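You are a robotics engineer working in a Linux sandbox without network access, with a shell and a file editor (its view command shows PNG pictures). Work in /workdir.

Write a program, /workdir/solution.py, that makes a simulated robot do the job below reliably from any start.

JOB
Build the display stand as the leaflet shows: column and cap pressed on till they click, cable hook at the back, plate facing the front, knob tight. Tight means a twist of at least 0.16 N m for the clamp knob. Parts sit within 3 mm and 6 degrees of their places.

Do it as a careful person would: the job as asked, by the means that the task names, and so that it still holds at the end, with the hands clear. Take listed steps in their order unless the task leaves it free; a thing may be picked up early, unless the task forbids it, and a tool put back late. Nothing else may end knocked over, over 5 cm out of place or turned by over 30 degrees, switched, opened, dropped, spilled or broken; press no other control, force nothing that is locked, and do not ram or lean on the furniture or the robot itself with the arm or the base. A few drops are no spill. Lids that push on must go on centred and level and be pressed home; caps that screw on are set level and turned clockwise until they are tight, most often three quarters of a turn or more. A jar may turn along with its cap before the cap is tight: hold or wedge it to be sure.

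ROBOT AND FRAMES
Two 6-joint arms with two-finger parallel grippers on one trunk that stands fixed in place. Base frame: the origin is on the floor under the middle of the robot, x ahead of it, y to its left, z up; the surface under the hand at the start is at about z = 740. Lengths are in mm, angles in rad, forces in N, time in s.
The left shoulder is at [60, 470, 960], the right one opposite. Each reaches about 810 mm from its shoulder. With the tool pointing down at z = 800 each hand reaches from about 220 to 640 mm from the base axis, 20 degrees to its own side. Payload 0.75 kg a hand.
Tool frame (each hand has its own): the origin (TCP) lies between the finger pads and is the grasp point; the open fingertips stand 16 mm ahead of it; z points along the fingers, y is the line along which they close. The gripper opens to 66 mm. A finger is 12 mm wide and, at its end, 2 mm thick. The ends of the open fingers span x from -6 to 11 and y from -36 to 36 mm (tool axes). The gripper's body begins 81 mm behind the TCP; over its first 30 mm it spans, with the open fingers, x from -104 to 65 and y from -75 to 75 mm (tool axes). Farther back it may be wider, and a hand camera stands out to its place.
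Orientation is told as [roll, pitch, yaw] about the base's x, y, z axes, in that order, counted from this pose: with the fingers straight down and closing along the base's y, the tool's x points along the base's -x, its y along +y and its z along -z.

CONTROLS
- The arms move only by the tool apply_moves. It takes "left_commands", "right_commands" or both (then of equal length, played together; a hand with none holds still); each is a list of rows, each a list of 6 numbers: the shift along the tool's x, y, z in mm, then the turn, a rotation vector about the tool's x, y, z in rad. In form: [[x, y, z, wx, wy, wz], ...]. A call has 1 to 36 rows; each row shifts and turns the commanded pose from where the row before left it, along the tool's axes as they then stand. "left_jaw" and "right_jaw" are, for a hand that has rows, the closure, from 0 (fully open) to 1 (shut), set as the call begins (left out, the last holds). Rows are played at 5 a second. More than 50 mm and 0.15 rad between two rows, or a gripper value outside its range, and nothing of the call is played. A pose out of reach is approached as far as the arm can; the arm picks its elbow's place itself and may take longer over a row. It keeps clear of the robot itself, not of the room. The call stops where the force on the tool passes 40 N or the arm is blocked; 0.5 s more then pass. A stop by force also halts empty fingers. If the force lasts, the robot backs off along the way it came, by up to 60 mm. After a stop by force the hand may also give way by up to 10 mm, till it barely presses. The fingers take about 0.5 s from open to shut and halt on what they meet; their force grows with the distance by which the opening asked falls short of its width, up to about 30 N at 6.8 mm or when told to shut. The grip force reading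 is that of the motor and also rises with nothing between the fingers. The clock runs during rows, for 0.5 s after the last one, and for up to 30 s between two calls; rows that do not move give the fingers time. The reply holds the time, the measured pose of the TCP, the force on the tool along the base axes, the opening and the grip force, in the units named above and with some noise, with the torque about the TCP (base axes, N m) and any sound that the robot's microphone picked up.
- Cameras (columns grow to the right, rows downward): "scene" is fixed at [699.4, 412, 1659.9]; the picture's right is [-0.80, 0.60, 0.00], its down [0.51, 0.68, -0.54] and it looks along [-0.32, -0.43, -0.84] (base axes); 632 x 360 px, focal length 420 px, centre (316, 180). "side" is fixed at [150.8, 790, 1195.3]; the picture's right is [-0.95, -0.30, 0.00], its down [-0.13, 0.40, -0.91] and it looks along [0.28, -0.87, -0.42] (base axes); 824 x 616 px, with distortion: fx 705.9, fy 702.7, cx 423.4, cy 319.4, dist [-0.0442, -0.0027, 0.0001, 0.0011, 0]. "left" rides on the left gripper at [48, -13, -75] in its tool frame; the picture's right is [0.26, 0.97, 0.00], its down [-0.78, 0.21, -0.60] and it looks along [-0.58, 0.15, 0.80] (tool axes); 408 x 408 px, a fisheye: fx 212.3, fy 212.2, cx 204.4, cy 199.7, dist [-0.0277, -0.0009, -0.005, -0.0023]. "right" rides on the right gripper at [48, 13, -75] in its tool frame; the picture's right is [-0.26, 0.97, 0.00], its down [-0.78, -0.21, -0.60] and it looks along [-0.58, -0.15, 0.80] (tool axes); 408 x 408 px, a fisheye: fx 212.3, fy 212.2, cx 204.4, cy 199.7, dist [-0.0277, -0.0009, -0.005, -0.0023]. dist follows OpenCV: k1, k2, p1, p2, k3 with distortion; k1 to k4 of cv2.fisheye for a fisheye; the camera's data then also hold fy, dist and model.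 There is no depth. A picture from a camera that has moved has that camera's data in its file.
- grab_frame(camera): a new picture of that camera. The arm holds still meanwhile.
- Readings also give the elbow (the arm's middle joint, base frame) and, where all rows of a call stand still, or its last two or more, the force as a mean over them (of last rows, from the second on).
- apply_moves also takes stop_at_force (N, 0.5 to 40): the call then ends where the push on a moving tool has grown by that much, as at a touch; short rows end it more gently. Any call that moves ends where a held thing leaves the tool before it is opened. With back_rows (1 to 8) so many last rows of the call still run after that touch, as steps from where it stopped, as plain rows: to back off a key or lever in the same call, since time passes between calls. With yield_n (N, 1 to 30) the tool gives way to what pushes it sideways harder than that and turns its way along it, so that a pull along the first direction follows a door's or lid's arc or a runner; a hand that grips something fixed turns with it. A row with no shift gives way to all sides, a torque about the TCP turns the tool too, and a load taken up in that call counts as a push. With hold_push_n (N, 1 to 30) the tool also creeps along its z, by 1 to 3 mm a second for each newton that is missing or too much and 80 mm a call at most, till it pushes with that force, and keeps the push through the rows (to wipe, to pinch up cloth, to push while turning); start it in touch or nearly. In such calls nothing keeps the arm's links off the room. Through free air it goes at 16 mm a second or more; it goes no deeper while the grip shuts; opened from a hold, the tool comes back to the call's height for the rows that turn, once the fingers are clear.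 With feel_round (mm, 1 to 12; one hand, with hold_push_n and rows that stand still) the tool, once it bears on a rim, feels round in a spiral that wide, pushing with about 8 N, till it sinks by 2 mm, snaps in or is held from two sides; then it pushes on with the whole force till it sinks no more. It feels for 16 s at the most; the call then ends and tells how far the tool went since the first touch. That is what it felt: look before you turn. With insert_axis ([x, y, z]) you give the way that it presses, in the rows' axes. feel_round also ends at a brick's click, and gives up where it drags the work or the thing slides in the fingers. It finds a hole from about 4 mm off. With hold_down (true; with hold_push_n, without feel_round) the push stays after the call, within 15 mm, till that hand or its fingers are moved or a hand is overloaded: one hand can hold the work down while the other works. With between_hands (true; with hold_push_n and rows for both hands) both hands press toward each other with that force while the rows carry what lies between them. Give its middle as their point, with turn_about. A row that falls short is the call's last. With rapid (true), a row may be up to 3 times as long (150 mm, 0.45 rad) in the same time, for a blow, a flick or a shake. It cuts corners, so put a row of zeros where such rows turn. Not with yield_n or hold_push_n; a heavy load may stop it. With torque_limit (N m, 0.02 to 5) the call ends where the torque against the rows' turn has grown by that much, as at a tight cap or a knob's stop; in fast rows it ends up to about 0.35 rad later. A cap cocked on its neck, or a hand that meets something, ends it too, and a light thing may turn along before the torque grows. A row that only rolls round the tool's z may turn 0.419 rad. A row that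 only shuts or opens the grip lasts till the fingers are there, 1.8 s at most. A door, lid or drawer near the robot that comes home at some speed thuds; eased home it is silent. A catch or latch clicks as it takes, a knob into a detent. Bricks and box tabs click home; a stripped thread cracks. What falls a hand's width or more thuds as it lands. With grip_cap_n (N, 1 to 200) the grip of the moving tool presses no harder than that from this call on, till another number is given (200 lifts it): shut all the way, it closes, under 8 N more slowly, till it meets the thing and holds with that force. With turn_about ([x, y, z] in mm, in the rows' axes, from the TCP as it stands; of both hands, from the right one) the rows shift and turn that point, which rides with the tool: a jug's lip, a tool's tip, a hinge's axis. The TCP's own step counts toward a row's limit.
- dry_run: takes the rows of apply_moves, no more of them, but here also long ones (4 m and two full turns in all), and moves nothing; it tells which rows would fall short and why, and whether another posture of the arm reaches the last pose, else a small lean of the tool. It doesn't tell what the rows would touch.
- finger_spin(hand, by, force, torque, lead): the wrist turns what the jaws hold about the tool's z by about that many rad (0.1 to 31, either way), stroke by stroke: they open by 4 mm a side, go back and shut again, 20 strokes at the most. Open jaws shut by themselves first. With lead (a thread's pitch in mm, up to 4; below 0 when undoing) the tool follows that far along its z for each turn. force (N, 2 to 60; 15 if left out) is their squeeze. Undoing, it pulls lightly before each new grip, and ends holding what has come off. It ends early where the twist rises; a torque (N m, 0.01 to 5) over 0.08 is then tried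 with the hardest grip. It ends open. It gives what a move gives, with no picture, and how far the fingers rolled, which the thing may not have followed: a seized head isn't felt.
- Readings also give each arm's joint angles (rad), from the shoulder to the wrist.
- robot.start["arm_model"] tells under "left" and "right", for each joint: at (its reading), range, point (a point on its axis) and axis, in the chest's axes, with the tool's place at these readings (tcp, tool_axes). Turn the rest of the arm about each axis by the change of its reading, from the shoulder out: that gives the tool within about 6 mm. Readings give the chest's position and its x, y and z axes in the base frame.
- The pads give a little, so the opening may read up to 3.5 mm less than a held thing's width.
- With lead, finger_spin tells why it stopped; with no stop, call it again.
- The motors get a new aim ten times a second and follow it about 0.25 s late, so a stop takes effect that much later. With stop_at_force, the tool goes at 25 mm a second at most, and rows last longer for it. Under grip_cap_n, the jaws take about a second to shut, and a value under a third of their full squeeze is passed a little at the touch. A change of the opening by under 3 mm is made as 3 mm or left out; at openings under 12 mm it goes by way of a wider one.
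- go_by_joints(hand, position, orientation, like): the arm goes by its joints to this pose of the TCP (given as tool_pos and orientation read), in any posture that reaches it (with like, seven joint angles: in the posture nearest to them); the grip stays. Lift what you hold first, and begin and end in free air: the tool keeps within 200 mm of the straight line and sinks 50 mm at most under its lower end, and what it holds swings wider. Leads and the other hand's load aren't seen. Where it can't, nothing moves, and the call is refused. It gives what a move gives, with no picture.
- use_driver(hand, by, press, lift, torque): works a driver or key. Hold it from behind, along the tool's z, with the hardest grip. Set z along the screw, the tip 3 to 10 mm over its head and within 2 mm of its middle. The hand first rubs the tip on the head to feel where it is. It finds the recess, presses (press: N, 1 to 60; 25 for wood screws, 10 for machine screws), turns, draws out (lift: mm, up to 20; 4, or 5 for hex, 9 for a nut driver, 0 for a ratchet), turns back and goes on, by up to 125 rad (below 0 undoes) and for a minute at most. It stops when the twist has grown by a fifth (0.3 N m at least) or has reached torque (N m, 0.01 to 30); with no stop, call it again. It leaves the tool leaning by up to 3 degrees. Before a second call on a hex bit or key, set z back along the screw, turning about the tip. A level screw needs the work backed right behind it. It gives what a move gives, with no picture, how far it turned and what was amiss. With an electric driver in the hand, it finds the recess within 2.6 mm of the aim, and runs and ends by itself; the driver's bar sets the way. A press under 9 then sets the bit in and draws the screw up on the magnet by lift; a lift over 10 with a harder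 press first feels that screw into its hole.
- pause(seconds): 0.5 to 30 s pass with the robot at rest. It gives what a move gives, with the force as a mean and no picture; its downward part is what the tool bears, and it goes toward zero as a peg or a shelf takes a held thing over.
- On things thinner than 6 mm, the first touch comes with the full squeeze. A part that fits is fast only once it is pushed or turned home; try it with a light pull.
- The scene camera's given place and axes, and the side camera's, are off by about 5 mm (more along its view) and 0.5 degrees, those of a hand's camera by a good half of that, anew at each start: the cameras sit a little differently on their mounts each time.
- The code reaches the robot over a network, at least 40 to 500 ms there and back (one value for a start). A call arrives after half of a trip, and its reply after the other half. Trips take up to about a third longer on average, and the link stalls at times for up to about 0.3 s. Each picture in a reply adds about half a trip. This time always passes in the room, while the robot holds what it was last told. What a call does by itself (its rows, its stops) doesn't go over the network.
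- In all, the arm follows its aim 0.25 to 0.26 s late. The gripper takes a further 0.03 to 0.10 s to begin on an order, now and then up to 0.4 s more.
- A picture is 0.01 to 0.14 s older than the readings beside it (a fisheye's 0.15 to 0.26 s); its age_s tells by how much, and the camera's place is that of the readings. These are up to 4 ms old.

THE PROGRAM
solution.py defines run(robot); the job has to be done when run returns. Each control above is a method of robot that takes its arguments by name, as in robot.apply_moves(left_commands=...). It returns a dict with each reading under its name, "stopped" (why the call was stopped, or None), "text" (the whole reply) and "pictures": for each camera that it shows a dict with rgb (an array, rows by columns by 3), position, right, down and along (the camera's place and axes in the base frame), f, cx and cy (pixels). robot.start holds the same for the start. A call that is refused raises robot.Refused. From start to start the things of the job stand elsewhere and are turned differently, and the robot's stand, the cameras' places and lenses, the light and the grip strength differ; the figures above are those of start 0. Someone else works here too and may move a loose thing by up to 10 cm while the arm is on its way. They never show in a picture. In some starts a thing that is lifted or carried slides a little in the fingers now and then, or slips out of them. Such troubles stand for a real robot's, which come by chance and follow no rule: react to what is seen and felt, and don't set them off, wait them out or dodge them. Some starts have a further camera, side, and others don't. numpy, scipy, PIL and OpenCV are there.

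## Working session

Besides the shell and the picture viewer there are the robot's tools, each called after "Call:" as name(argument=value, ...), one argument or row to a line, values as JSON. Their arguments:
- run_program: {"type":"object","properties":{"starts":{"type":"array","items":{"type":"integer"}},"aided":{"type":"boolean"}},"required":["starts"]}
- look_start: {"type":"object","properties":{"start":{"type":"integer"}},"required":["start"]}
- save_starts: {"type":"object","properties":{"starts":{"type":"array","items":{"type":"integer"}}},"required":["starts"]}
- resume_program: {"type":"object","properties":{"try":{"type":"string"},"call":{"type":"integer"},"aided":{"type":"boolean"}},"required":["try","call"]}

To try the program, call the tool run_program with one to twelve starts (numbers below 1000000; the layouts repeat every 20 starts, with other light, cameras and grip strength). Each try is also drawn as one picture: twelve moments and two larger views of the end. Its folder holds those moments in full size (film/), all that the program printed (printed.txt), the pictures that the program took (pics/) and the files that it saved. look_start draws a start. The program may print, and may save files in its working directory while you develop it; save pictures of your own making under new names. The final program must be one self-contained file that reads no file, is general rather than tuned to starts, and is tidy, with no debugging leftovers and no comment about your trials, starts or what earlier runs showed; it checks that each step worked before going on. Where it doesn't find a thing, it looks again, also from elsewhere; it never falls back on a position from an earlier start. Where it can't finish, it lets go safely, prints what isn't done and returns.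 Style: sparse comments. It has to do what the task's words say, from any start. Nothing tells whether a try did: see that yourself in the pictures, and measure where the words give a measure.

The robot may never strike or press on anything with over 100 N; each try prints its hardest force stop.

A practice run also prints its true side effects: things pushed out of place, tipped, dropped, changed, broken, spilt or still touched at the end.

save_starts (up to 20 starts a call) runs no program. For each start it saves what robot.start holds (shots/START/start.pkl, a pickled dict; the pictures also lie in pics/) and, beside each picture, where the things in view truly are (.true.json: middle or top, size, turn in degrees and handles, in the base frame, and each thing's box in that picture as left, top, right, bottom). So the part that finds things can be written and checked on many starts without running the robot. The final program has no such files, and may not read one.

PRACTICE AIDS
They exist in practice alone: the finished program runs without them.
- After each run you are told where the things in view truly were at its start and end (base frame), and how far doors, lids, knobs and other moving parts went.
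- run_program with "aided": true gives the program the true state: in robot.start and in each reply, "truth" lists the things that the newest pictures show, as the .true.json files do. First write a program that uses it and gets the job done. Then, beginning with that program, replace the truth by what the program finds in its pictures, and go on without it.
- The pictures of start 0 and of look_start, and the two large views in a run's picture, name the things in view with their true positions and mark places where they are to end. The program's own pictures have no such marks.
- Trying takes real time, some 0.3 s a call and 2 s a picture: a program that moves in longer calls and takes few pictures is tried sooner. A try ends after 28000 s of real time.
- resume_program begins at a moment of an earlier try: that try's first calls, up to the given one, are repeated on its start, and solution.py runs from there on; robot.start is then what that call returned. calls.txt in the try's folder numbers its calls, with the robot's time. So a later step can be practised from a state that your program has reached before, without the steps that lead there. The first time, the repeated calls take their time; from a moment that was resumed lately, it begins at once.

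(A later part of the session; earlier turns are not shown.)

View /workdir/pics/a.png

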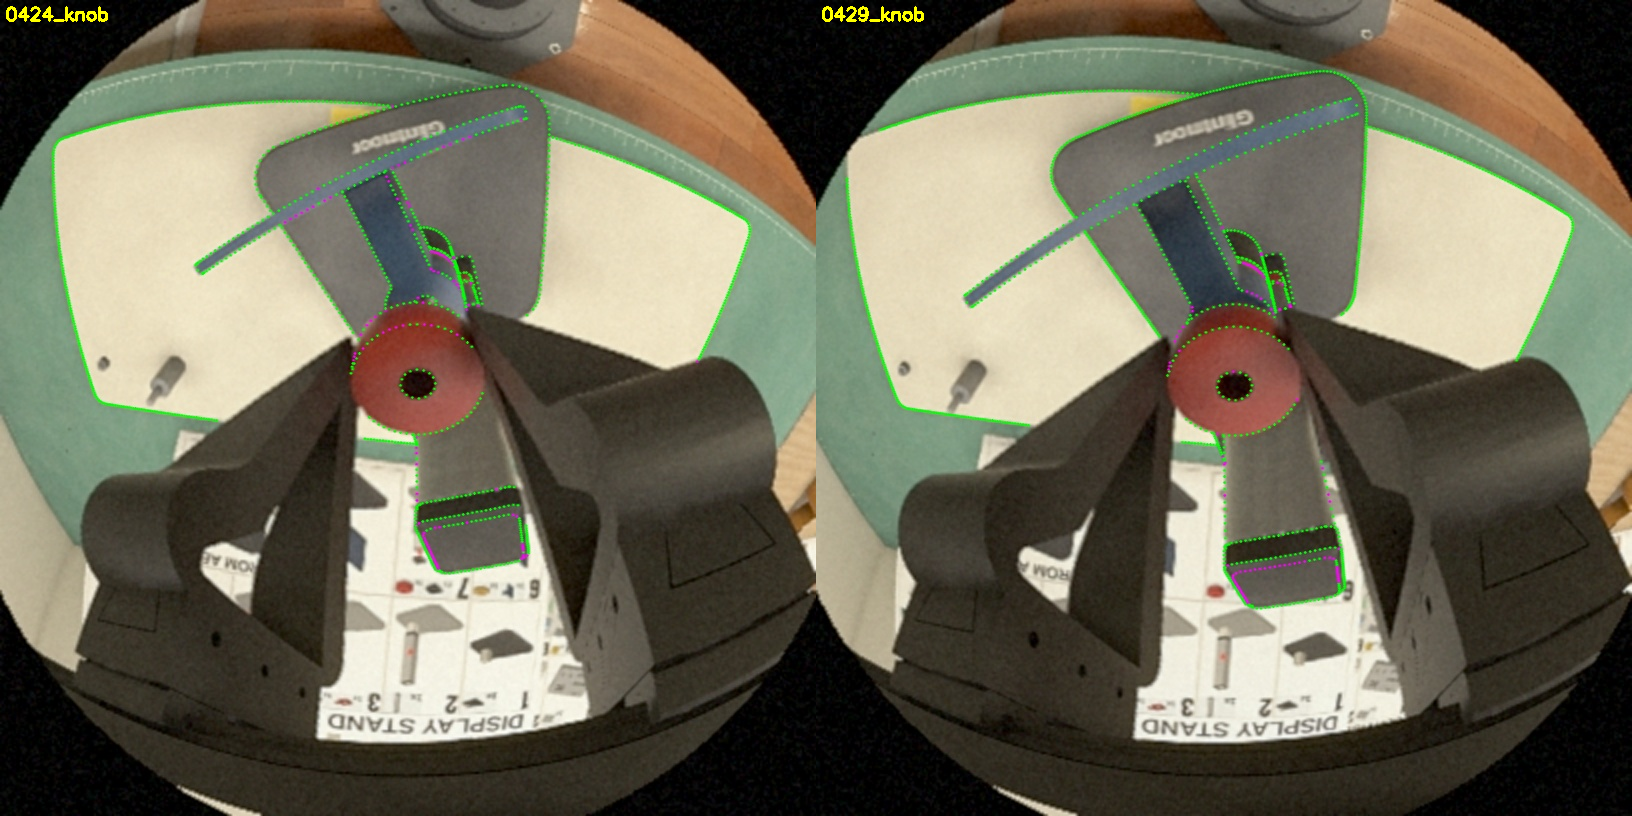

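```bash
cd /workdir; ls; wc -l src/*.py; cat src/job.py
```

```text
D.json
build.py
colours.pkl
dev.py
e1.py
ed.py
exp
lay
ld.py
o1.txt
o1_a.txt
o2.txt
o2_a.txt
old
pics
rp.py
runs
shots
show.py
skim.sh
solution.py
src
start0
t1.py
t10.py
t11.py
t12.py
t13.py
t14.py
t15.py
t16.py
t17.py
t18.py
t19.py
t2.py
t20.py
t21.py
t22.py
t23.py
t24.py
t25.py
t26.py
t27.py
t3.py
t4.py
t40.py
t41.py
t42.py
t43.py
t44.py
t45.py
t46.py
t47.py
t48.py
t5.py
t50.py
t51.py
t52.py
t53.py
t54.py
t55.py
t56.py
t57.py
t6.py
t7.py
t8.py
t9.py
truth.py
undist.py
unused.py
   210 src/arm.py
   215 src/belief.py
   429 src/find.py
   165 src/geo.py
    26 src/head.py
   350 src/job.py
    91 src/kin.py
   114 src/parts.py
   385 src/plan.py
   144 src/room.py
   179 src/shape.py
   111 src/view.py
   222 src/work.py
  2641 total
# The job

CLICKING = ("column", "cap")
PRESSES = (10, 15, 19, 22, 25, 28, 31, 34)
# Feeling for the post would swing these thin rings round in the fingers, so they are first set down anew this often
PECKS = {"boot": 4, "clip": 2}
PITCH, STROKE, KNOB_OPENING, KNOB_GRIP = 1.25, 2.4, 40.0, 22.0
TIGHT = 0.34


class Job(Worker):
    def __init__(self, robot):
        super().__init__(robot)
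        self.steps, self.done, self.site = make_steps(), 0, pose()

    def run(self):
        try:
            self.persist(self.survey, 2)
            self.build()
        except (Defeat, self.robot.Refused) as reason:
            print(f"Giving up: {reason}. Not done: {', '.join(step.kind for step in self.steps[self.done:])}.")
        self.clear_hands()

    def build(self):
        for step in self.steps[self.done:]:
            self.sounds.clear()
            self.persist(functools.partial(self.advance, step), 30)
            print(f"The {step.kind} is on.")
            self.done += 1

    def clear_hands(self):
        for arm in self.arms:
            try:
                self.recover(None)
                if arm.held:
                    spot = self.planner.choose_spot(self.step_of(arm.held), arm)[1]
                    self.let_go(arm) if spot is None else self.put(arm, spot)
                self.park(arm)
            except (Trouble, self.robot.Refused) as trouble:
                print(f"The {arm.name} hand may not be clear: {trouble}.")

    def part(self, kind):
        return self.scene.parts(kind)[0]

    def step_of(self, part):
        return next(step for step in self.steps if step.kind == part.kind and step.part in (None, part))

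    def holder(self):
        return next((arm for arm in self.arms if arm.held), None)

    def clicked(self):
        """Whether a catch has snapped shut in this step, and not popped open since."""
        heard = " ".join(self.sounds)
        return heard.rfind("snap") > heard.rfind("pop")

    def survey(self):
        self.park(self.arms[0])
        missing = [kind for kind in TURNS for _ in range(len(self.scene.parts(kind)), 1 + (kind == "spacer"))]
        self.search(missing, usual_rests)
        if not self.scene.parts("foot"):
            raise Trouble("the foot was not found")
        self.scene.furnish()
        return True

    def advance(self, step):
        """Takes a step one stage further. Returns whether it is complete."""
        arm = self.holder()
        if step.part:
            return self.secure(step)
        if step.kind == "column" and norm((self.part("foot").T - self.site)[:3, 3]) > 20:
            self.draw_near()
        elif not arm:
            self.fetch(step)
        elif arm.held.kind != step.kind:
            self.set_down(arm)
        else:
            self.deliver(step, arm)
        return False

    def draw_near(self):
        """Slides the foot to where both hands can work on it, after clearing its way."""
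        foot = self.part("foot")
        plan = self.planner.choose_drag(foot, self.steps)
        if not plan:
            self.site = foot.T
            return
        arm, tool, path, blockers, whole_way = plan
        keep_clear = [(foot.shape, T) for T in whole_way[::-3]]
        for part in [holder.held for holder in self.arms if holder.held] + blockers:
            if not part.parent:
                hand, grip, width = self.planner.choose_pick(self.step_of(part), part, keep_clear)
                self.pick(hand, part, grip, width)
            self.set_down(part.parent, keep_clear)
        self.drag(arm, foot, tool, path)

    def set_down(self, arm, keep_clear=()):
        spot = self.planner.choose_spot(self.step_of(arm.held), arm, keep_clear)[1]
        if spot is None:
            raise Trouble(f"there is no room to put the {arm.held.kind} down")
        self.put(arm, spot)

    def fetch(self, step):
        parts = [part for part in self.scene.parts(step.kind) if not part.parent]
        if len(parts) < sum(later.kind == step.kind for later in self.steps[self.done:]):
            return self.seek(step)
        step.maybe_on = False
        for part in parts:
            with contextlib.suppress(OutOfReach):
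                arm, tool, width = self.planner.choose_pick(step, part)
                return self.pick(arm, part, tool, width)
        if step.kind not in RINGS or lean(part.T) > 0.3:
            self.find_again(part)
            raise OutOfReach(f"neither hand can get at the {step.kind}")
        arm, tool, pull = self.planner.choose_rake(part)
        self.rake(arm, part, tool, pull)

    def seek(self, step):
        """Looks for a missing part by turns on the table and on its post, onto which it may have dropped."""
        step.searches += 1
        if step.searches > 8:
            raise Defeat(f"the {step.kind} was not found")
        if step.maybe_on:
            step.part = Thing(self.belief, step.kind, step.rest, np.zeros(6), self.part(step.base))
            step.part.rest_at(step.rest)
            self.scene.things.append(step.part)
        else:
            self.search([step.kind])
        step.maybe_on = not step.maybe_on

    def deliver(self, step, arm):
        """Installs the part in the hand, or puts it down where it can be taken in a better way."""
        cost, seat, low = self.planner.choose_seat(step, arm)
        cost += 3 * max(self.mishaps - 1, 0)
        if cost > step.detour() + 0.5:
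            other, spot = self.planner.choose_spot(step, arm)
            if spot is not None and other + step.detour() <= cost:
                step.regrasps += 1
                return self.put(arm, spot)
        if not np.isfinite(cost):
            raise Trouble(f"the {step.kind} can neither be installed nor put down")
        self.install(step, arm, seat, low)

    def install(self, step, arm, seat, low):
        part, base = arm.held, self.part(step.base)
        step.maybe_on = True
        self.thread(step, arm, seat)
        G, origin = base.where() @ raised(seat, low) @ inv(part.T), part.T[:3, 3]
        if step.kind in CLICKING:
            with contextlib.suppress(Trouble):
                self.lead_down(arm, G, origin)
            self.press(arm, G, origin)
            # Fingers that have slid down may hold the stand itself, and must not be drawn back shut.
            if (G - arm.where())[2, 3] < 4 and not self.entered(step, arm, seat):
                raise Trouble(f"the {part.kind} did not go in straight")
        step.part, part.parent, arm.held = part, base, None
        part.rest_at(step.rest)
        if step.kind not in CLICKING + ("knob",):
            self.lead_down(arm, G, origin)
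        self.let_go(arm)

    def offset(self, step, arm, seat):
        return difference(self.part(step.base).where() @ seat, arm.held.where())

    def entered(self, step, arm, seat):
        """Whether the part in the hand is on its post."""
        if step.kind in CLICKING and self.clicked():
            return True
        if self.offset(step, arm, seat)[2] < step.entry - 3.5:
            self.look(arm, arm.held)
        d = self.offset(step, arm, seat)
        return d[2] < step.entry - 3.5 and norm(d[:2]) < 4 and norm(d[3:5]) < 0.1

    def thread(self, step, arm, seat):
        """Gets the part in the hand onto the tip of its post."""
        part, base, planned, misses = arm.held, self.part(step.base), arm.held.T, 0
        offset = functools.partial(self.offset, step, arm, seat)

        def goal(height):
            return base.where() @ raised(seat, max(step.entry + height, 0)) @ inv(part.T)

        self.go(arm, arm.solve(goal(HOVER)))
        for _ in range(9):
            self.check_hold(arm, planned, base.root())
            near = norm(offset()[:2]) < 5
            arm.settle(goal(8), 1.2, part.T[:3, 3])
            if near and norm(offset()[:2]) < 2.5:
                arm.straight(goal(-8 if step.base == "arm" else -11), 4, learn=False)
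                if self.entered(step, arm, seat):
                    return
                misses += 1
                if misses > PECKS.get(part.kind, 0) and norm(offset()[3:5]) < 0.1:
                    arm.feel_for_hole()
                    if self.entered(step, arm, seat):
                        return
            if offset()[2] < step.entry + 4:
                arm.straight(raised(arm.where(), step.entry + HOVER - offset()[2]))
        raise Trouble(f"the {part.kind} does not go onto its place")

    def lead_down(self, arm, G, point):
        arm.straight(G, learn=False)
        for force in (6, 12):
            if (arm.where() - G)[2, 3] > 6:
                arm.exert(G, [-force * UP] * 2, point)

    def press(self, arm, G, point):
        """Pushes down ever harder, till a click is heard or the fingers slide."""
        for force in PRESSES:
            if self.clicked() or (G - arm.where())[2, 3] > 6 or arm.exert(G, [-force * UP] * 2, point):
                break
        arm.relax()

    def inspect(self, step):
        """Looks at a part on its post. Returns how high it is over its seat, or None if it is not there."""
        part = step.part
        turns = np.arange(-0.7, 0.51, 0.05) if step.kind == "plate" else [0.0]
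        poses = [raised(step.rest, height) @ pose(R=rz(turn))
                 for height in np.arange(0, step.entry, 1.5) for turn in turns]
        for attempt in range(3):
            arm, q = self.planner.choose_view(part, attempt > 0)
            self.go(arm, q, OPEN)
            if self.scene.choose_fit(self.look(arm, part.root()), part, poses):
                return part.T[2, 3] - step.seat[2, 3]
        return None

    def secure(self, step):
        """Checks a part on its post and works on what is amiss. Returns whether all is well."""
        if step.kind in CLICKING and self.clicked():
            return True
        part, height = step.part, self.inspect(step)
        if height is None:
            self.scene.lose(part)
            step.part, step.fast, step.maybe_on = None, False, False
            raise Trouble(f"the {step.kind} is not on its post")
        if step.kind == "knob":
            return self.clamp(step, height)
        if step.kind in CLICKING and (step.pushes < 2 or height > 0.8):
            self.press_with_tips(step)
        elif height > (6 if step.base == "arm" else 3) + step.pushes:
            self.push_home(step)
        else:
            part.rest_at(step.rest @ pose(R=rz(heading(inv(step.rest) @ part.T) * (step.kind == "plate"))))
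            return True
        return False

    def press_with_tips(self, step):
        point = [14.6, 0, COLUMN_LENGTH] if step.kind == "column" else [0, 0, CAP_TOP]
        tools = [turn @ aim(point, 0, slant) @ pose(-TIP)
                 for turn in turns_of(step.kind) for slant in np.arange(0, 0.9, 0.1)]
        arm, tool, _ = self.planner.choose_touch(step.part, tools, 0)
        self.reach(arm, step.part, tool, 0)
        self.press(arm, step.part.where() @ tool, TIP)
        step.pushes += 1
        self.scene.withdraw(arm)

    def push_home(self, step):
        """Takes hold of a part that is stuck on its post, and leads it down."""
        part, grasps = step.part, all_grasps(step.kind)
        fit, low = step.fit(grasps)
        usable = np.isfinite(fit) & (grasps.width == grasps.width[0])
        step.pushes += 1
        arm, tool, width = self.planner.choose_touch(part, grasps.tool[usable], grasps.width[0])
        self.grasp(arm, part, tool, width)
        lowest = low[norm(difference(tool, grasps.tool)).argmin()]
        height = min(lowest, part.T[2, 3] - step.seat[2, 3])
        self.lead_down(arm, part.parent.where() @ raised(step.seat, height - 3) @ tool, PAD)
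        part.rest_at(step.rest)
        self.let_go(arm)

    # The knob

    def clamp(self, step, height):
        plate = self.part("plate")
        if not step.fast:
            self.tighten(step, height)
            return False
        if self.inspect(self.step_of(plate)) is None:
            raise Trouble("the plate cannot be seen")
        askew = wrap(heading(plate.where()) - heading(self.part("foot").T))
        if abs(askew) < 0.055:
            return True
        self.slacken(step)
        self.swivel(plate, 0.03 - askew)
        return False

    def at_knob(self, arm, height, roll, above=0.0):
        """The joint readings that put the pads round the knob and the roll axis on the stud, or the hand above that."""
        middle = apply(self.part("arm").where() @ self.steps[-1].seat, (KNOB_GRIP + height + above) * UP)
        x, y, _ = middle - shoulder(arm.name)
        G = aim(middle, np.arctan2(y, x), above / 200) @ arm.flange.T @ arm.drift.T
        return np.r_[arm.solve(G)[:5], SIDE[arm.name] * roll]

    def come_to_knob(self, height, roll):
        arm = min(self.arms, key=lambda a: strain(self.at_knob(a, height, 0), True))
        self.go(arm, self.at_knob(arm, height, roll, 50), KNOB_OPENING + 4)
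        for above in (20, 0):
            self.look(arm, self.part("foot"))
            arm.straight(arm.links(self.at_knob(arm, height, roll, above))[1], 5)
        return arm

    def hold_knob(self, arm, height, roll):
        arm.settle(arm.links(self.at_knob(arm, height, roll))[1], 1.5, PAD * UP)
        arm.grip(0)
        if not 26 < arm.width < 34:
            raise Trouble("the fingers did not shut on the knob")

    def tighten(self, step, height):
        arm = self.come_to_knob(height, -STROKE)
        for _ in range(13):
            self.hold_knob(arm, height, -STROKE)
            if arm.roll(2 * STROKE - 0.3, 0.3 if height > 3.5 else 0.13, torque_limit=0.25) and self.twist_home(arm):
                step.fast, height = True, 0
                break
            turned = SIDE[arm.name] * arm.q[5] + STROKE
            height = max(height - PITCH * turned / (2 * np.pi), 0)
            arm.grip(KNOB_OPENING)
            arm.roll(-turned, 0.4)
        step.part.rest_at(raised(step.rest, height))
        self.let_go(arm)

    def twist_home(self, arm):
        """Turns on in small steps till the twist tells that the knob is tight."""
        arm.relax()
        for turn in [0.05] + [0.03] * 12:
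            arm.roll(turn, 0.1)
            if arm.twist > TIGHT:
                return True
        return False

    def slacken(self, step):
        arm = self.come_to_knob(0, 1.0)
        self.hold_knob(arm, 0, 1.0)
        step.fast = False
        arm.roll(-2.0, 0.13)
        self.let_go(arm)

    def swivel(self, plate, angle):
        """Turns the plate on the stud by the top edge of its blade."""
        tools = [aim([46.6, 0, 52], yaw, slant) @ pose(-PAD)
                 for yaw in (np.pi / 2, -np.pi / 2) for slant in np.arange(-0.4, 0.7, 0.1)]
        goal = plate.T @ pose(R=rz(angle))
        arm, tool, width = self.planner.choose_touch(plate, tools, 3.2)
        self.grasp(arm, plate, tool, width)
        plate.rest_at(goal)
        arm.straight(plate.where() @ tool, 2, learn=False)
        arm.settle(plate.where() @ tool, 1.0)
        self.let_go(arm)


def run(robot):
    Job(robot).run()
```

```bash
cd /workdir; cat src/arm.py src/work.py
```

```text
# One arm: its calibration and its moves

DRIFT = spread_of(0.5, 0.003)
FRICTION_LAG = np.array([0.005, 0.013, 0.007, 0.003, 0.002, 0.003])
SCATTER = np.array([0.002, 0.003, 0.003, 0.008, 0.006, 0.008])
STIFFNESS = np.array([70.0, 160.0, 200.0, 55.0, 75.0, 28.0])
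OPEN = 66.0
OUT_OF_REACH = "out of reach"
# The middle of the pads, and the end of the shut fingers
PAD, TIP = np.array([3.0, 0.0, 10.0]), np.array([3.3, 0.0, 15.7])


def camera_pose(picture):
    axes = np.c_[picture["right"], picture["down"], picture["along"]]
    return pose(picture["position"], Rotation.from_matrix(axes).as_matrix())


class Arm:
    def __init__(self, robot, belief, name, sounds):
        self.robot, self.belief, self.name, self.sounds = robot, belief, name, sounds
        self.root = pose(shoulder(name) - 127 * UP)
        self.offsets = Offsets(belief, np.zeros(6), np.full(6, 0.027))
        self.base = Node(belief, self.root, spread_of(2.5, 0.006))
        self.flange = Node(belief, pose([-1, 0.3, 0]), spread_of(1.5, 0.008))
        self.drift = Node(belief, pose(), DRIFT)
        self.reading = None
        self.note(robot.start)
        self.command = self.reading
        self.given_mount = inv(self.reading) @ camera_pose(robot.start["pictures"][name])
        self.mount = Node(belief, self.given_mount, spread_of([2.3, 2.3, 4.5], 0.006))
        self.bias, self.lag = np.zeros(6), FRICTION_LAG.copy()
        self.doubt = np.array([np.diag([0.006, 0.25 * lag]) ** 2 for lag in FRICTION_LAG])
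        self.partner = self.held = self.held_width = None
        self.calibrated = self.adrift = False
        self.calibrate(robot.start["pictures"][name])

    def note(self, reply):
        value = {key[len(self.name) + 1:]: v for key, v in reply.items() if key.startswith(self.name + "_")}
        self.set_reading(pose(value["tool_pos"], Rotation.from_euler("xyz", value["orientation"]).as_matrix() @ DOWN))
        self.angles = np.delete(np.array(value["joint angles"], float), 2)
        self.width, self.force, self.twist = value["width"], norm(value["force"]), value["moment"][2]

    def set_reading(self, T):
        if self.reading is not None:
            d = difference(self.reading, T)
            self.drift.fade(pose(), DRIFT, np.exp(-(norm(d[:3]) + 150 * norm(d[3:])) / 250))
        self.reading = T

    def call(self, control, **options):
        reply = getattr(self.robot, control)(**options)
        for arm in (self, self.partner):
            arm.note(reply)
        return self.listen(reply)

    def listen(self, reply):
        self.sounds += [line for line in reply["text"].splitlines() if line.startswith("heard")]
        return reply

    # The true pose of the tool

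    def place(self):
        q = self.angles + self.offsets.T
        T = forward(self.name, q)
        J = np.zeros((6, STATES))
        J[:, self.offsets.slot] = difference(T, forward(self.name, q + 1e-5 * np.eye(6))).T / 1e-5
        rest = inv(self.root) @ self.reading @ inv(forward(self.name, self.angles))
        return self.base.guess() @ rest @ Guess(T, J) @ self.flange.guess() @ self.drift.guess()

    def where(self):
        return self.links(self.q)[1]

    @property
    def q(self):
        return inverse(self.name, self.reading, self.angles)

    def links(self, q):
        fore, tool = self.base.T @ inv(self.root) @ np.array(links(self.name, q + self.offsets.T))
        return fore, tool @ self.flange.T @ self.drift.T

    def solve(self, G, near=None):
        """The joint readings at which the tool is truly at the poses G."""
        T = self.root @ inv(self.base.T) @ G @ inv(self.flange.T @ self.drift.T)
        return inverse(self.name, T, near) - self.offsets.T

    def calibrate(self, picture):
        """Finds where the camera sits on the hand, if a picture shows the fingers well enough."""
        sight = Sight(View(picture, self.mount, pose(), self.width), finger_edges(self.width), lambda: Guess(pose()))
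        before = self.belief.save()
        best = 0.8, before
        for shift in sorted(itertools.product(range(-2, 3), range(-2, 3), range(-3, 4)), key=norm):
            sight.hint = inv(self.mount.T @ pose(np.multiply(shift, [3, 3, 4.5])))
            self.belief.update([sight], HINTED + (1, 1))
            best = max(best, (sight.score, self.belief.save()), key=lambda b: b[0])
            self.belief.restore(before)
            if best[0] > 0.85 and norm(shift) > 1:
                break
        self.belief.restore(best[1])
        self.calibrated = best[1] is not before

    def picture(self):
        picture = self.listen(self.robot.grab_frame(camera=self.name))["pictures"][self.name]
        self.set_reading(camera_pose(picture) @ inv(self.given_mount))
        if not self.calibrated and not self.held:
            self.calibrate(picture)
        node = Node(self.belief, self.place() @ self.mount.guess(), spread_of(0.05, 0.0004))
        return View(picture, node, self.mount.T, self.width)

    # Moves

    def play(self, poses, opening=None, check=True, **options):
        """Commands these poses, one a row. Returns why the robot stopped, or None."""
        poses = np.concatenate([line(a, b, 48, 0.41 if norm(difference(a, b)[:5]) < 1e-7 else 0.145)
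                                for a, b in zip([self.command, *poses], poses)])
        if opening is not None:
            options[self.name + "_jaw"] = float(np.clip(1 - opening / OPEN, 0, 1))
        for part in np.array_split(poses, (len(poses) + 35) // 36):
            rows = difference(np.concatenate([[self.command], part[:-1]]), part).round(7)
            reply = self.call("apply_moves", **{self.name + "_commands": rows.tolist()}, **options)
            stopped = reply["stopped"] or (OUT_OF_REACH if OUT_OF_REACH in reply["text"] else None)
            self.command = self.reading if stopped else part[-1]
            self.adrift |= bool(stopped) or self.force > 30
            if check and self.lost_hold():
                raise Trouble(f"the {self.held.kind} slipped out of the fingers")
            if stopped:
                return stopped
        return None

    def lost_hold(self):
        return self.held is not None and self.width < self.held_width - 8

    def follow(self, path, opening=None, learn=True):
        """Runs through joint readings, leading each moving joint by its friction, then lets the joints rest."""
        side = np.clip(np.diff(np.vstack([self.q, path]), axis=0) / 0.0006, -1, 1)
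        lead = path + self.bias + side * self.lag
        self.doubt[:, 0, 0] += min(0.001 + 0.015 * norm((path[-1] - self.q)[:5]), 0.007) ** 2
        self.doubt[:, 1, 1] += (0.03 * FRICTION_LAG) ** 2
        stopped = self.play(forward(self.name, np.vstack([lead, lead[-1], path[-1] + self.bias])), opening)
        if stopped and stopped != OUT_OF_REACH:
            raise Trouble(f"the {self.name} hand met something")
        self.adrift |= np.abs(path[-1] - self.q).max() > 0.04
        if learn and not stopped and self.force < 10 and np.abs(path[-1] - self.q).max() < 0.04:
            self.learn(np.clip(path[-1] - self.q, -0.02, 0.02), side[-1])
        return stopped

    def renew_command(self):
        """Gives the commanded pose outright: rows only add to it, and the robot resets it under overload."""
        T = forward(self.name, self.q + self.bias)
        angles = Rotation.from_matrix(T[:3, :3] @ DOWN).as_euler("xyz")
        with contextlib.suppress(self.robot.Refused):
            self.call("go_by_joints", hand=self.name, position=T[:3, 3].tolist(), orientation=angles.tolist(),
                      like=np.insert(self.angles, 2, 0).tolist())
            self.command, self.adrift = T, False

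    def learn(self, short, side):
        """Adapts each joint's sag and friction to how far it fell short, coming from the given side."""
        H = np.c_[np.ones(6), side]
        spread = dot(self.doubt, H[:, None])
        gain = spread * ((np.abs(side) == 1) / (dot(H, spread) + SCATTER ** 2))[:, None]
        self.bias = np.clip(self.bias + gain[:, 0] * short, -0.04, 0.04)
        self.lag = np.clip(self.lag + gain[:, 1] * short, 0.5 * FRICTION_LAG, 1.8 * FRICTION_LAG)
        self.doubt -= gain[:, :, None] * spread[:, None]

    def straight(self, G, step=8.0, learn=True):
        return self.follow(self.chain(line(self.where(), G, step)), learn=learn)

    def chain(self, poses, near=None):
        path = [self.q if near is None else near]
        for G in poses:
            path.append(self.solve(G, path[-1]))
        return np.array(path[1:])

    def settle(self, G, tolerance, point=PAD, tries=3):
        """Corrects the tool's pose till a point of it is within the tolerance; height counts for less."""
        for attempt in range(tries + 1):
            T = self.where()
            error = norm((apply(G, point) - apply(T, point)) * [1, 1, 0.5])
            turn = norm(difference(T, G)[3:])
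            if (error < tolerance and turn < 0.02) or attempt == tries:
                return error
            goal = pose(apply(G, point), T[:3, :3]) @ pose(-point) if turn < 0.012 else G
            self.follow(self.solve(goal, self.q)[None])

    def deflection(self, q, force, point=np.zeros(3)):
        """How far the soft joints must be commanded past q for a point of the tool to exert a force."""
        spots = apply(forward(self.name, q + 1e-5 * np.r_[np.zeros((1, 6)), np.eye(6)]), point)
        return (spots[1:] - spots[0]) @ force / 1e-5 / 1000 / STIFFNESS

    def exert(self, G, forces, point=np.zeros(3), **options):
        """Aims at the pose G while pushing with each of the forces in turn, one a row."""
        q = self.solve(G, self.q)
        return self.play(forward(self.name, np.array([q + self.bias + self.deflection(q, f, point) for f in forces])),
                         **options)

    def relax(self):
        self.play(line(self.command, forward(self.name, self.q + self.bias), 10))

    def roll(self, angle, step, **options):
        turns = np.linspace(0, angle, int(abs(angle) / step) + 2)[1:]
        return self.play(self.command @ pose(R=rz(turns)), **options)

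    def grip(self, opening):
        self.play([self.command] * 3, opening)

    def feel_for_hole(self):
        down = (-UP @ self.where()[:3, :3]).tolist()
        rows = {self.name + "_commands": [[0] * 6] * 2}
        self.call("apply_moves", **rows, hold_push_n=4, feel_round=3.5, insert_axis=down)
        self.command = self.reading


# Looking at things and handling them

PARK = (290, 340, 1020, 0, 0)
LOOKOUTS = np.array([(420, 40, 1010, 0.7, 0.15), (360, 110, 1010, 0.5, -0.2), (530, 180, 1010, 0, 0.2),
                     (530, 330, 1010, -0.6, -0.2), (380, 280, 1010, 0.9, -0.1), PARK])
# Parts that are easy to tell come first
SEARCH_ORDER = (["foot"], ["arm", "plate", "knob", "clip", "boot", "cap"], ["washer", "spacer", "column"])


class Missing(Trouble):
    def __init__(self, thing):
        super().__init__(f"the {thing.kind} is not where it was")
        self.thing = thing


def posture(arm, x, outward, z, yaw, slant):
    side = SIDE[arm.name]
    return inverse(arm.name, aim([x, -side * outward, z], side * yaw, slant))


class Worker:
    def __init__(self, robot):
        self.robot, self.belief, self.sounds = robot, Belief(), []
        self.scene = Scene(self.belief)
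        self.arms = [Arm(robot, self.belief, name, self.sounds) for name in SIDE]
        self.planner = Planner(self.scene, self.arms)
        self.views, self.mishaps = [], 0
        for arm, partner in itertools.permutations(self.arms):
            arm.partner = partner

    def park(self, arm):
        if norm(arm.q - posture(arm, *PARK)) > 0.1:
            self.scene.travel(arm, posture(arm, *PARK))

    def go(self, arm, q, opening=None):
        self.park(arm.partner)
        self.scene.travel(arm, q, opening)

    def shoot(self, arm, keep=False):
        while self.views and not keep:
            self.views.pop().node.forget()
        for thing in self.scene.things:
            if thing.rest is not None:
                thing.fade(thing.rest, PLAY[thing.kind], 0.85)
        self.views.append(arm.picture())
        self.views[-1].screens = bodies(arm.partner)
        return self.views[-1]

    def look(self, arm, *doubtful, least=0.36):
        """Fits the estimates to a new picture. The doubtful things may have shifted, and have to be seen."""
        scene, view = self.scene, self.shoot(arm)
        self.belief.absorb([scene.sight(view, t) for t in scene.things if t.root() not in doubtful])
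        for thing in [thing for thing in doubtful if scene.refit(view, thing) < least]:
            raise Missing(thing)
        return view

    def search(self, kinds, rests=all_rests):
        """Looks over the table, and then again from elsewhere, till a part of each listed kind is found."""
        scene, views = self.scene, []
        groups = [[kind for kind in kinds if kind in group] for group in SEARCH_ORDER]
        for elsewhere in (self.mishaps > 2, True):
            for arm, lookout in itertools.product(self.arms, LOOKOUTS):
                q = posture(arm, *lookout + elsewhere * scene.random.uniform(-1, 1, 5) * [50, 50, 30, 0.5, 0.15])
                room = scene.gap(arm, q[None], hand_cloud(OPEN, arm.held), scene.obstacles())
                if np.isfinite(strain(q)) and room > 20:
                    self.go(arm, q, None if arm.held else OPEN)
                    if scene.anchor(self.shoot(arm, bool(views))):
                        views.append(self.views[-1])
            for options in ((rests, 1.25, False), (rests, 1.0, False), (all_rests, 1.0, True)) if views else ():
                groups = [scene.find(group, views, *options) for group in groups if group]
                if not any(groups):
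                    return
            rests = all_rests

    def reach(self, arm, part, tool, width):
        """Brings the fingers to a pose in a part's frame, checking on the way that the part is still there."""
        planned = part.where() @ tool
        self.go(arm, arm.solve(backed(planned, APPROACH)), min(width + SLACK, OPEN) if width else 0)
        self.look(arm, part.root())
        if apart(planned, part.where() @ tool) > 15:
            raise Trouble(f"the {part.kind} has shifted")
        arm.straight(backed(part.where() @ tool, 22), 12)
        self.look(arm, part.root())
        arm.settle(backed(part.where() @ tool, 22), 2.5)
        arm.straight(part.where() @ tool, 6, learn=False)

    def grasp(self, arm, part, tool, width):
        self.reach(arm, part, tool, width)
        small = part.kind in ("washer", "plate", "knob")
        if arm.settle(part.where() @ tool, 1.8 - 0.3 * small, tries=3 + 4 * small) > 4.5 - 2 * small:
            raise Trouble(f"the fingers did not get round the {part.kind}")
        arm.grip(0)
        if not width - 5 < arm.width < width + 4:
            raise Trouble(f"the fingers did not shut on the {part.kind}")

    def pick(self, arm, part, tool, width):
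        self.grasp(arm, part, tool, width)
        part.hand_to(arm, np.zeros(6))
        part.loosen(spread_of(1.2, 0.03), tool @ pose(PAD))
        arm.held, arm.held_width = part, arm.width
        self.mishaps, self.planner.tried = 0, []
        centred = spread_of([99, 0.4, 99], [0.02, 9, 0.02 if TURNS[part.kind] < 12 else 9])
        self.belief.update([Tie(lambda: part.guess() @ tool @ pose(PAD), pose(PAD), centred)], (1, 1))
        arm.straight(raised(arm.where(), LIFT), 8)
        self.look(arm, part)

    def check_hold(self, arm, planned, *doubtful):
        self.look(arm, arm.held, *doubtful)
        if norm(difference(planned, arm.held.T) * spread_of(0.7, 100)) > 16:
            raise Trouble(f"the {arm.held.kind} has shifted in the fingers")

    def put(self, arm, spot):
        part = arm.held
        self.go(arm, arm.solve(raised(spot, LIFT) @ inv(part.T)))
        with contextlib.suppress(Missing if self.mishaps > 1 else ()):
            self.check_hold(arm, part.T)
        arm.straight(raised(spot, 6) @ inv(part.T))
        if arm.settle(raised(spot, 6) @ inv(part.T), 3) > 10 + 5 * self.mishaps:
            raise Trouble(f"the {part.kind} did not come down where it should")
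        arm.straight(raised(spot, -1.5) @ inv(part.T), 2, learn=False)
        part.hand_to(None, spread_of(1, 0.02))
        self.scene.level(part)
        self.let_go(arm)

    def let_go(self, arm):
        arm.held = None
        arm.relax()
        arm.grip(min(arm.width + SLACK + 2, OPEN))
        self.scene.withdraw(arm)

    def rake(self, arm, part, tool, pull):
        """Draws a ring along by the shut fingertips in its bore."""
        self.reach(arm, part, tool, 0)
        G = part.where() @ tool
        arm.settle(G, 2, TIP)
        for beyond in (14, 0):
            arm.straight(pose(pull + beyond * unit(pull)) @ G, 5, learn=False)
        part.become(pose(pull) @ part.T, spread_of([4, 4, 3], [0.05, 0.05, 0.15]))
        self.scene.withdraw(arm)
        self.look(arm, part)

    def drag(self, arm, foot, tool, path):
        """Slides the foot by its stub."""
        self.grasp(arm, foot, tool, HOLDS["foot"][0][1])
        path = foot.T @ inv(path[0]) @ path
        poses, force = np.concatenate([line(a, b, 3) for a, b in zip(path @ tool, path[1:] @ tool)]), 4.0
        for _ in range(30):
            here = arm.where()[:3, 3]
            k = norm(poses[:, :3, 3] - here).argmin()
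            G = poses[min(k + 5, len(poses) - 1)]
            pull = force * unit((G[:3, 3] - here) * [1, 1, 0])
            if k >= len(poses) - 2 or force > 30 or arm.exert(G, [pull] * 2, PAD):
                break
            force += 0.25 * np.clip(norm(G[:3, 3] - here) - norm(arm.where()[:3, 3] - here) - 2, -8, 12)
        arm.relax()
        T = arm.where() @ inv(tool)
        foot.become(pose(lift(T[:2, 3], BOARD_TOP), rz(heading(T))), spread_of([3, 3, 0.3], [0.003, 0.003, 0.08]))
        self.scene.board.loosen(spread_of([1.5, 1.5, 0], [0, 0, 0.005]))
        self.let_go(arm)
        self.look(arm, foot)

    def recover(self, trouble):
        """Frees the hands after a trouble, and forgets what has turned out wrong."""
        self.mishaps += 1
        for arm in self.arms:
            if arm.held:
                arm.play([arm.command] * 3, check=False)
            if arm.lost_hold():
                self.scene.lose(arm.held)
                arm.held = None
            if self.scene.gap(arm, arm.q[None], hand_cloud(arm.width, arm.held), self.scene.obstacles()) < 12:
                self.scene.withdraw(arm) if arm.held else self.let_go(arm)
            if arm.held:
                self.scene.refit(self.shoot(arm), arm.held)
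        if isinstance(trouble, Missing) and not trouble.thing.parent:
            self.find_again(trouble.thing)
        if trouble and self.mishaps % 4 == 0 and not any(arm.held for arm in self.arms):
            # Loose parts may have been mistaken for each other.
            self.search_anew([t for t in self.scene.things[1:] if not t.parent and t.kind != "foot"])

    def find_again(self, thing):
        """Looks for a thing that has been moved: first where it was, then all over the table."""
        if not any(arm.held for arm in self.arms):
            arm, q = self.planner.choose_view(thing)
            self.go(arm, q, OPEN)
            with contextlib.suppress(Missing):
                return self.look(arm, thing, least=0.5)
        self.search_anew([thing])

    def search_anew(self, things):
        """Replaces things by those that a search finds. The foot is moved instead, with all that is on it."""
        scene, fixtures = self.scene, self.scene.fixtures
        scene.fixtures = fixtures + [(t.shape, t.where()) for t in scene.things if t.root() in things]
        stand = [t for t in scene.things if t.root() in things and t.root().kind == "foot"]
        scene.things = [t for t in scene.things if t not in stand]
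        for thing in [t for t in things if t not in stand]:
            scene.lose(thing)
        try:
            if things:
                self.search([thing.kind for thing in things])
        finally:
            for found in scene.parts("foot") if stand else ():
                stand[0].root().become(found.guess(), np.zeros(6))
                scene.lose(found)
            scene.things, scene.fixtures = scene.things + stand, fixtures

    def persist(self, advance, tries):
        """Works on, recovering from each trouble, till advance reports that it is through."""
        last = None
        for _ in range(tries):
            try:
                if last:
                    trouble, last = last, None
                    self.recover(trouble)
                if advance():
                    return
            except Trouble as trouble:
                print(f"Trouble: {trouble}.")
                last = trouble
        raise Defeat(last or "it did not work after many tries")
```

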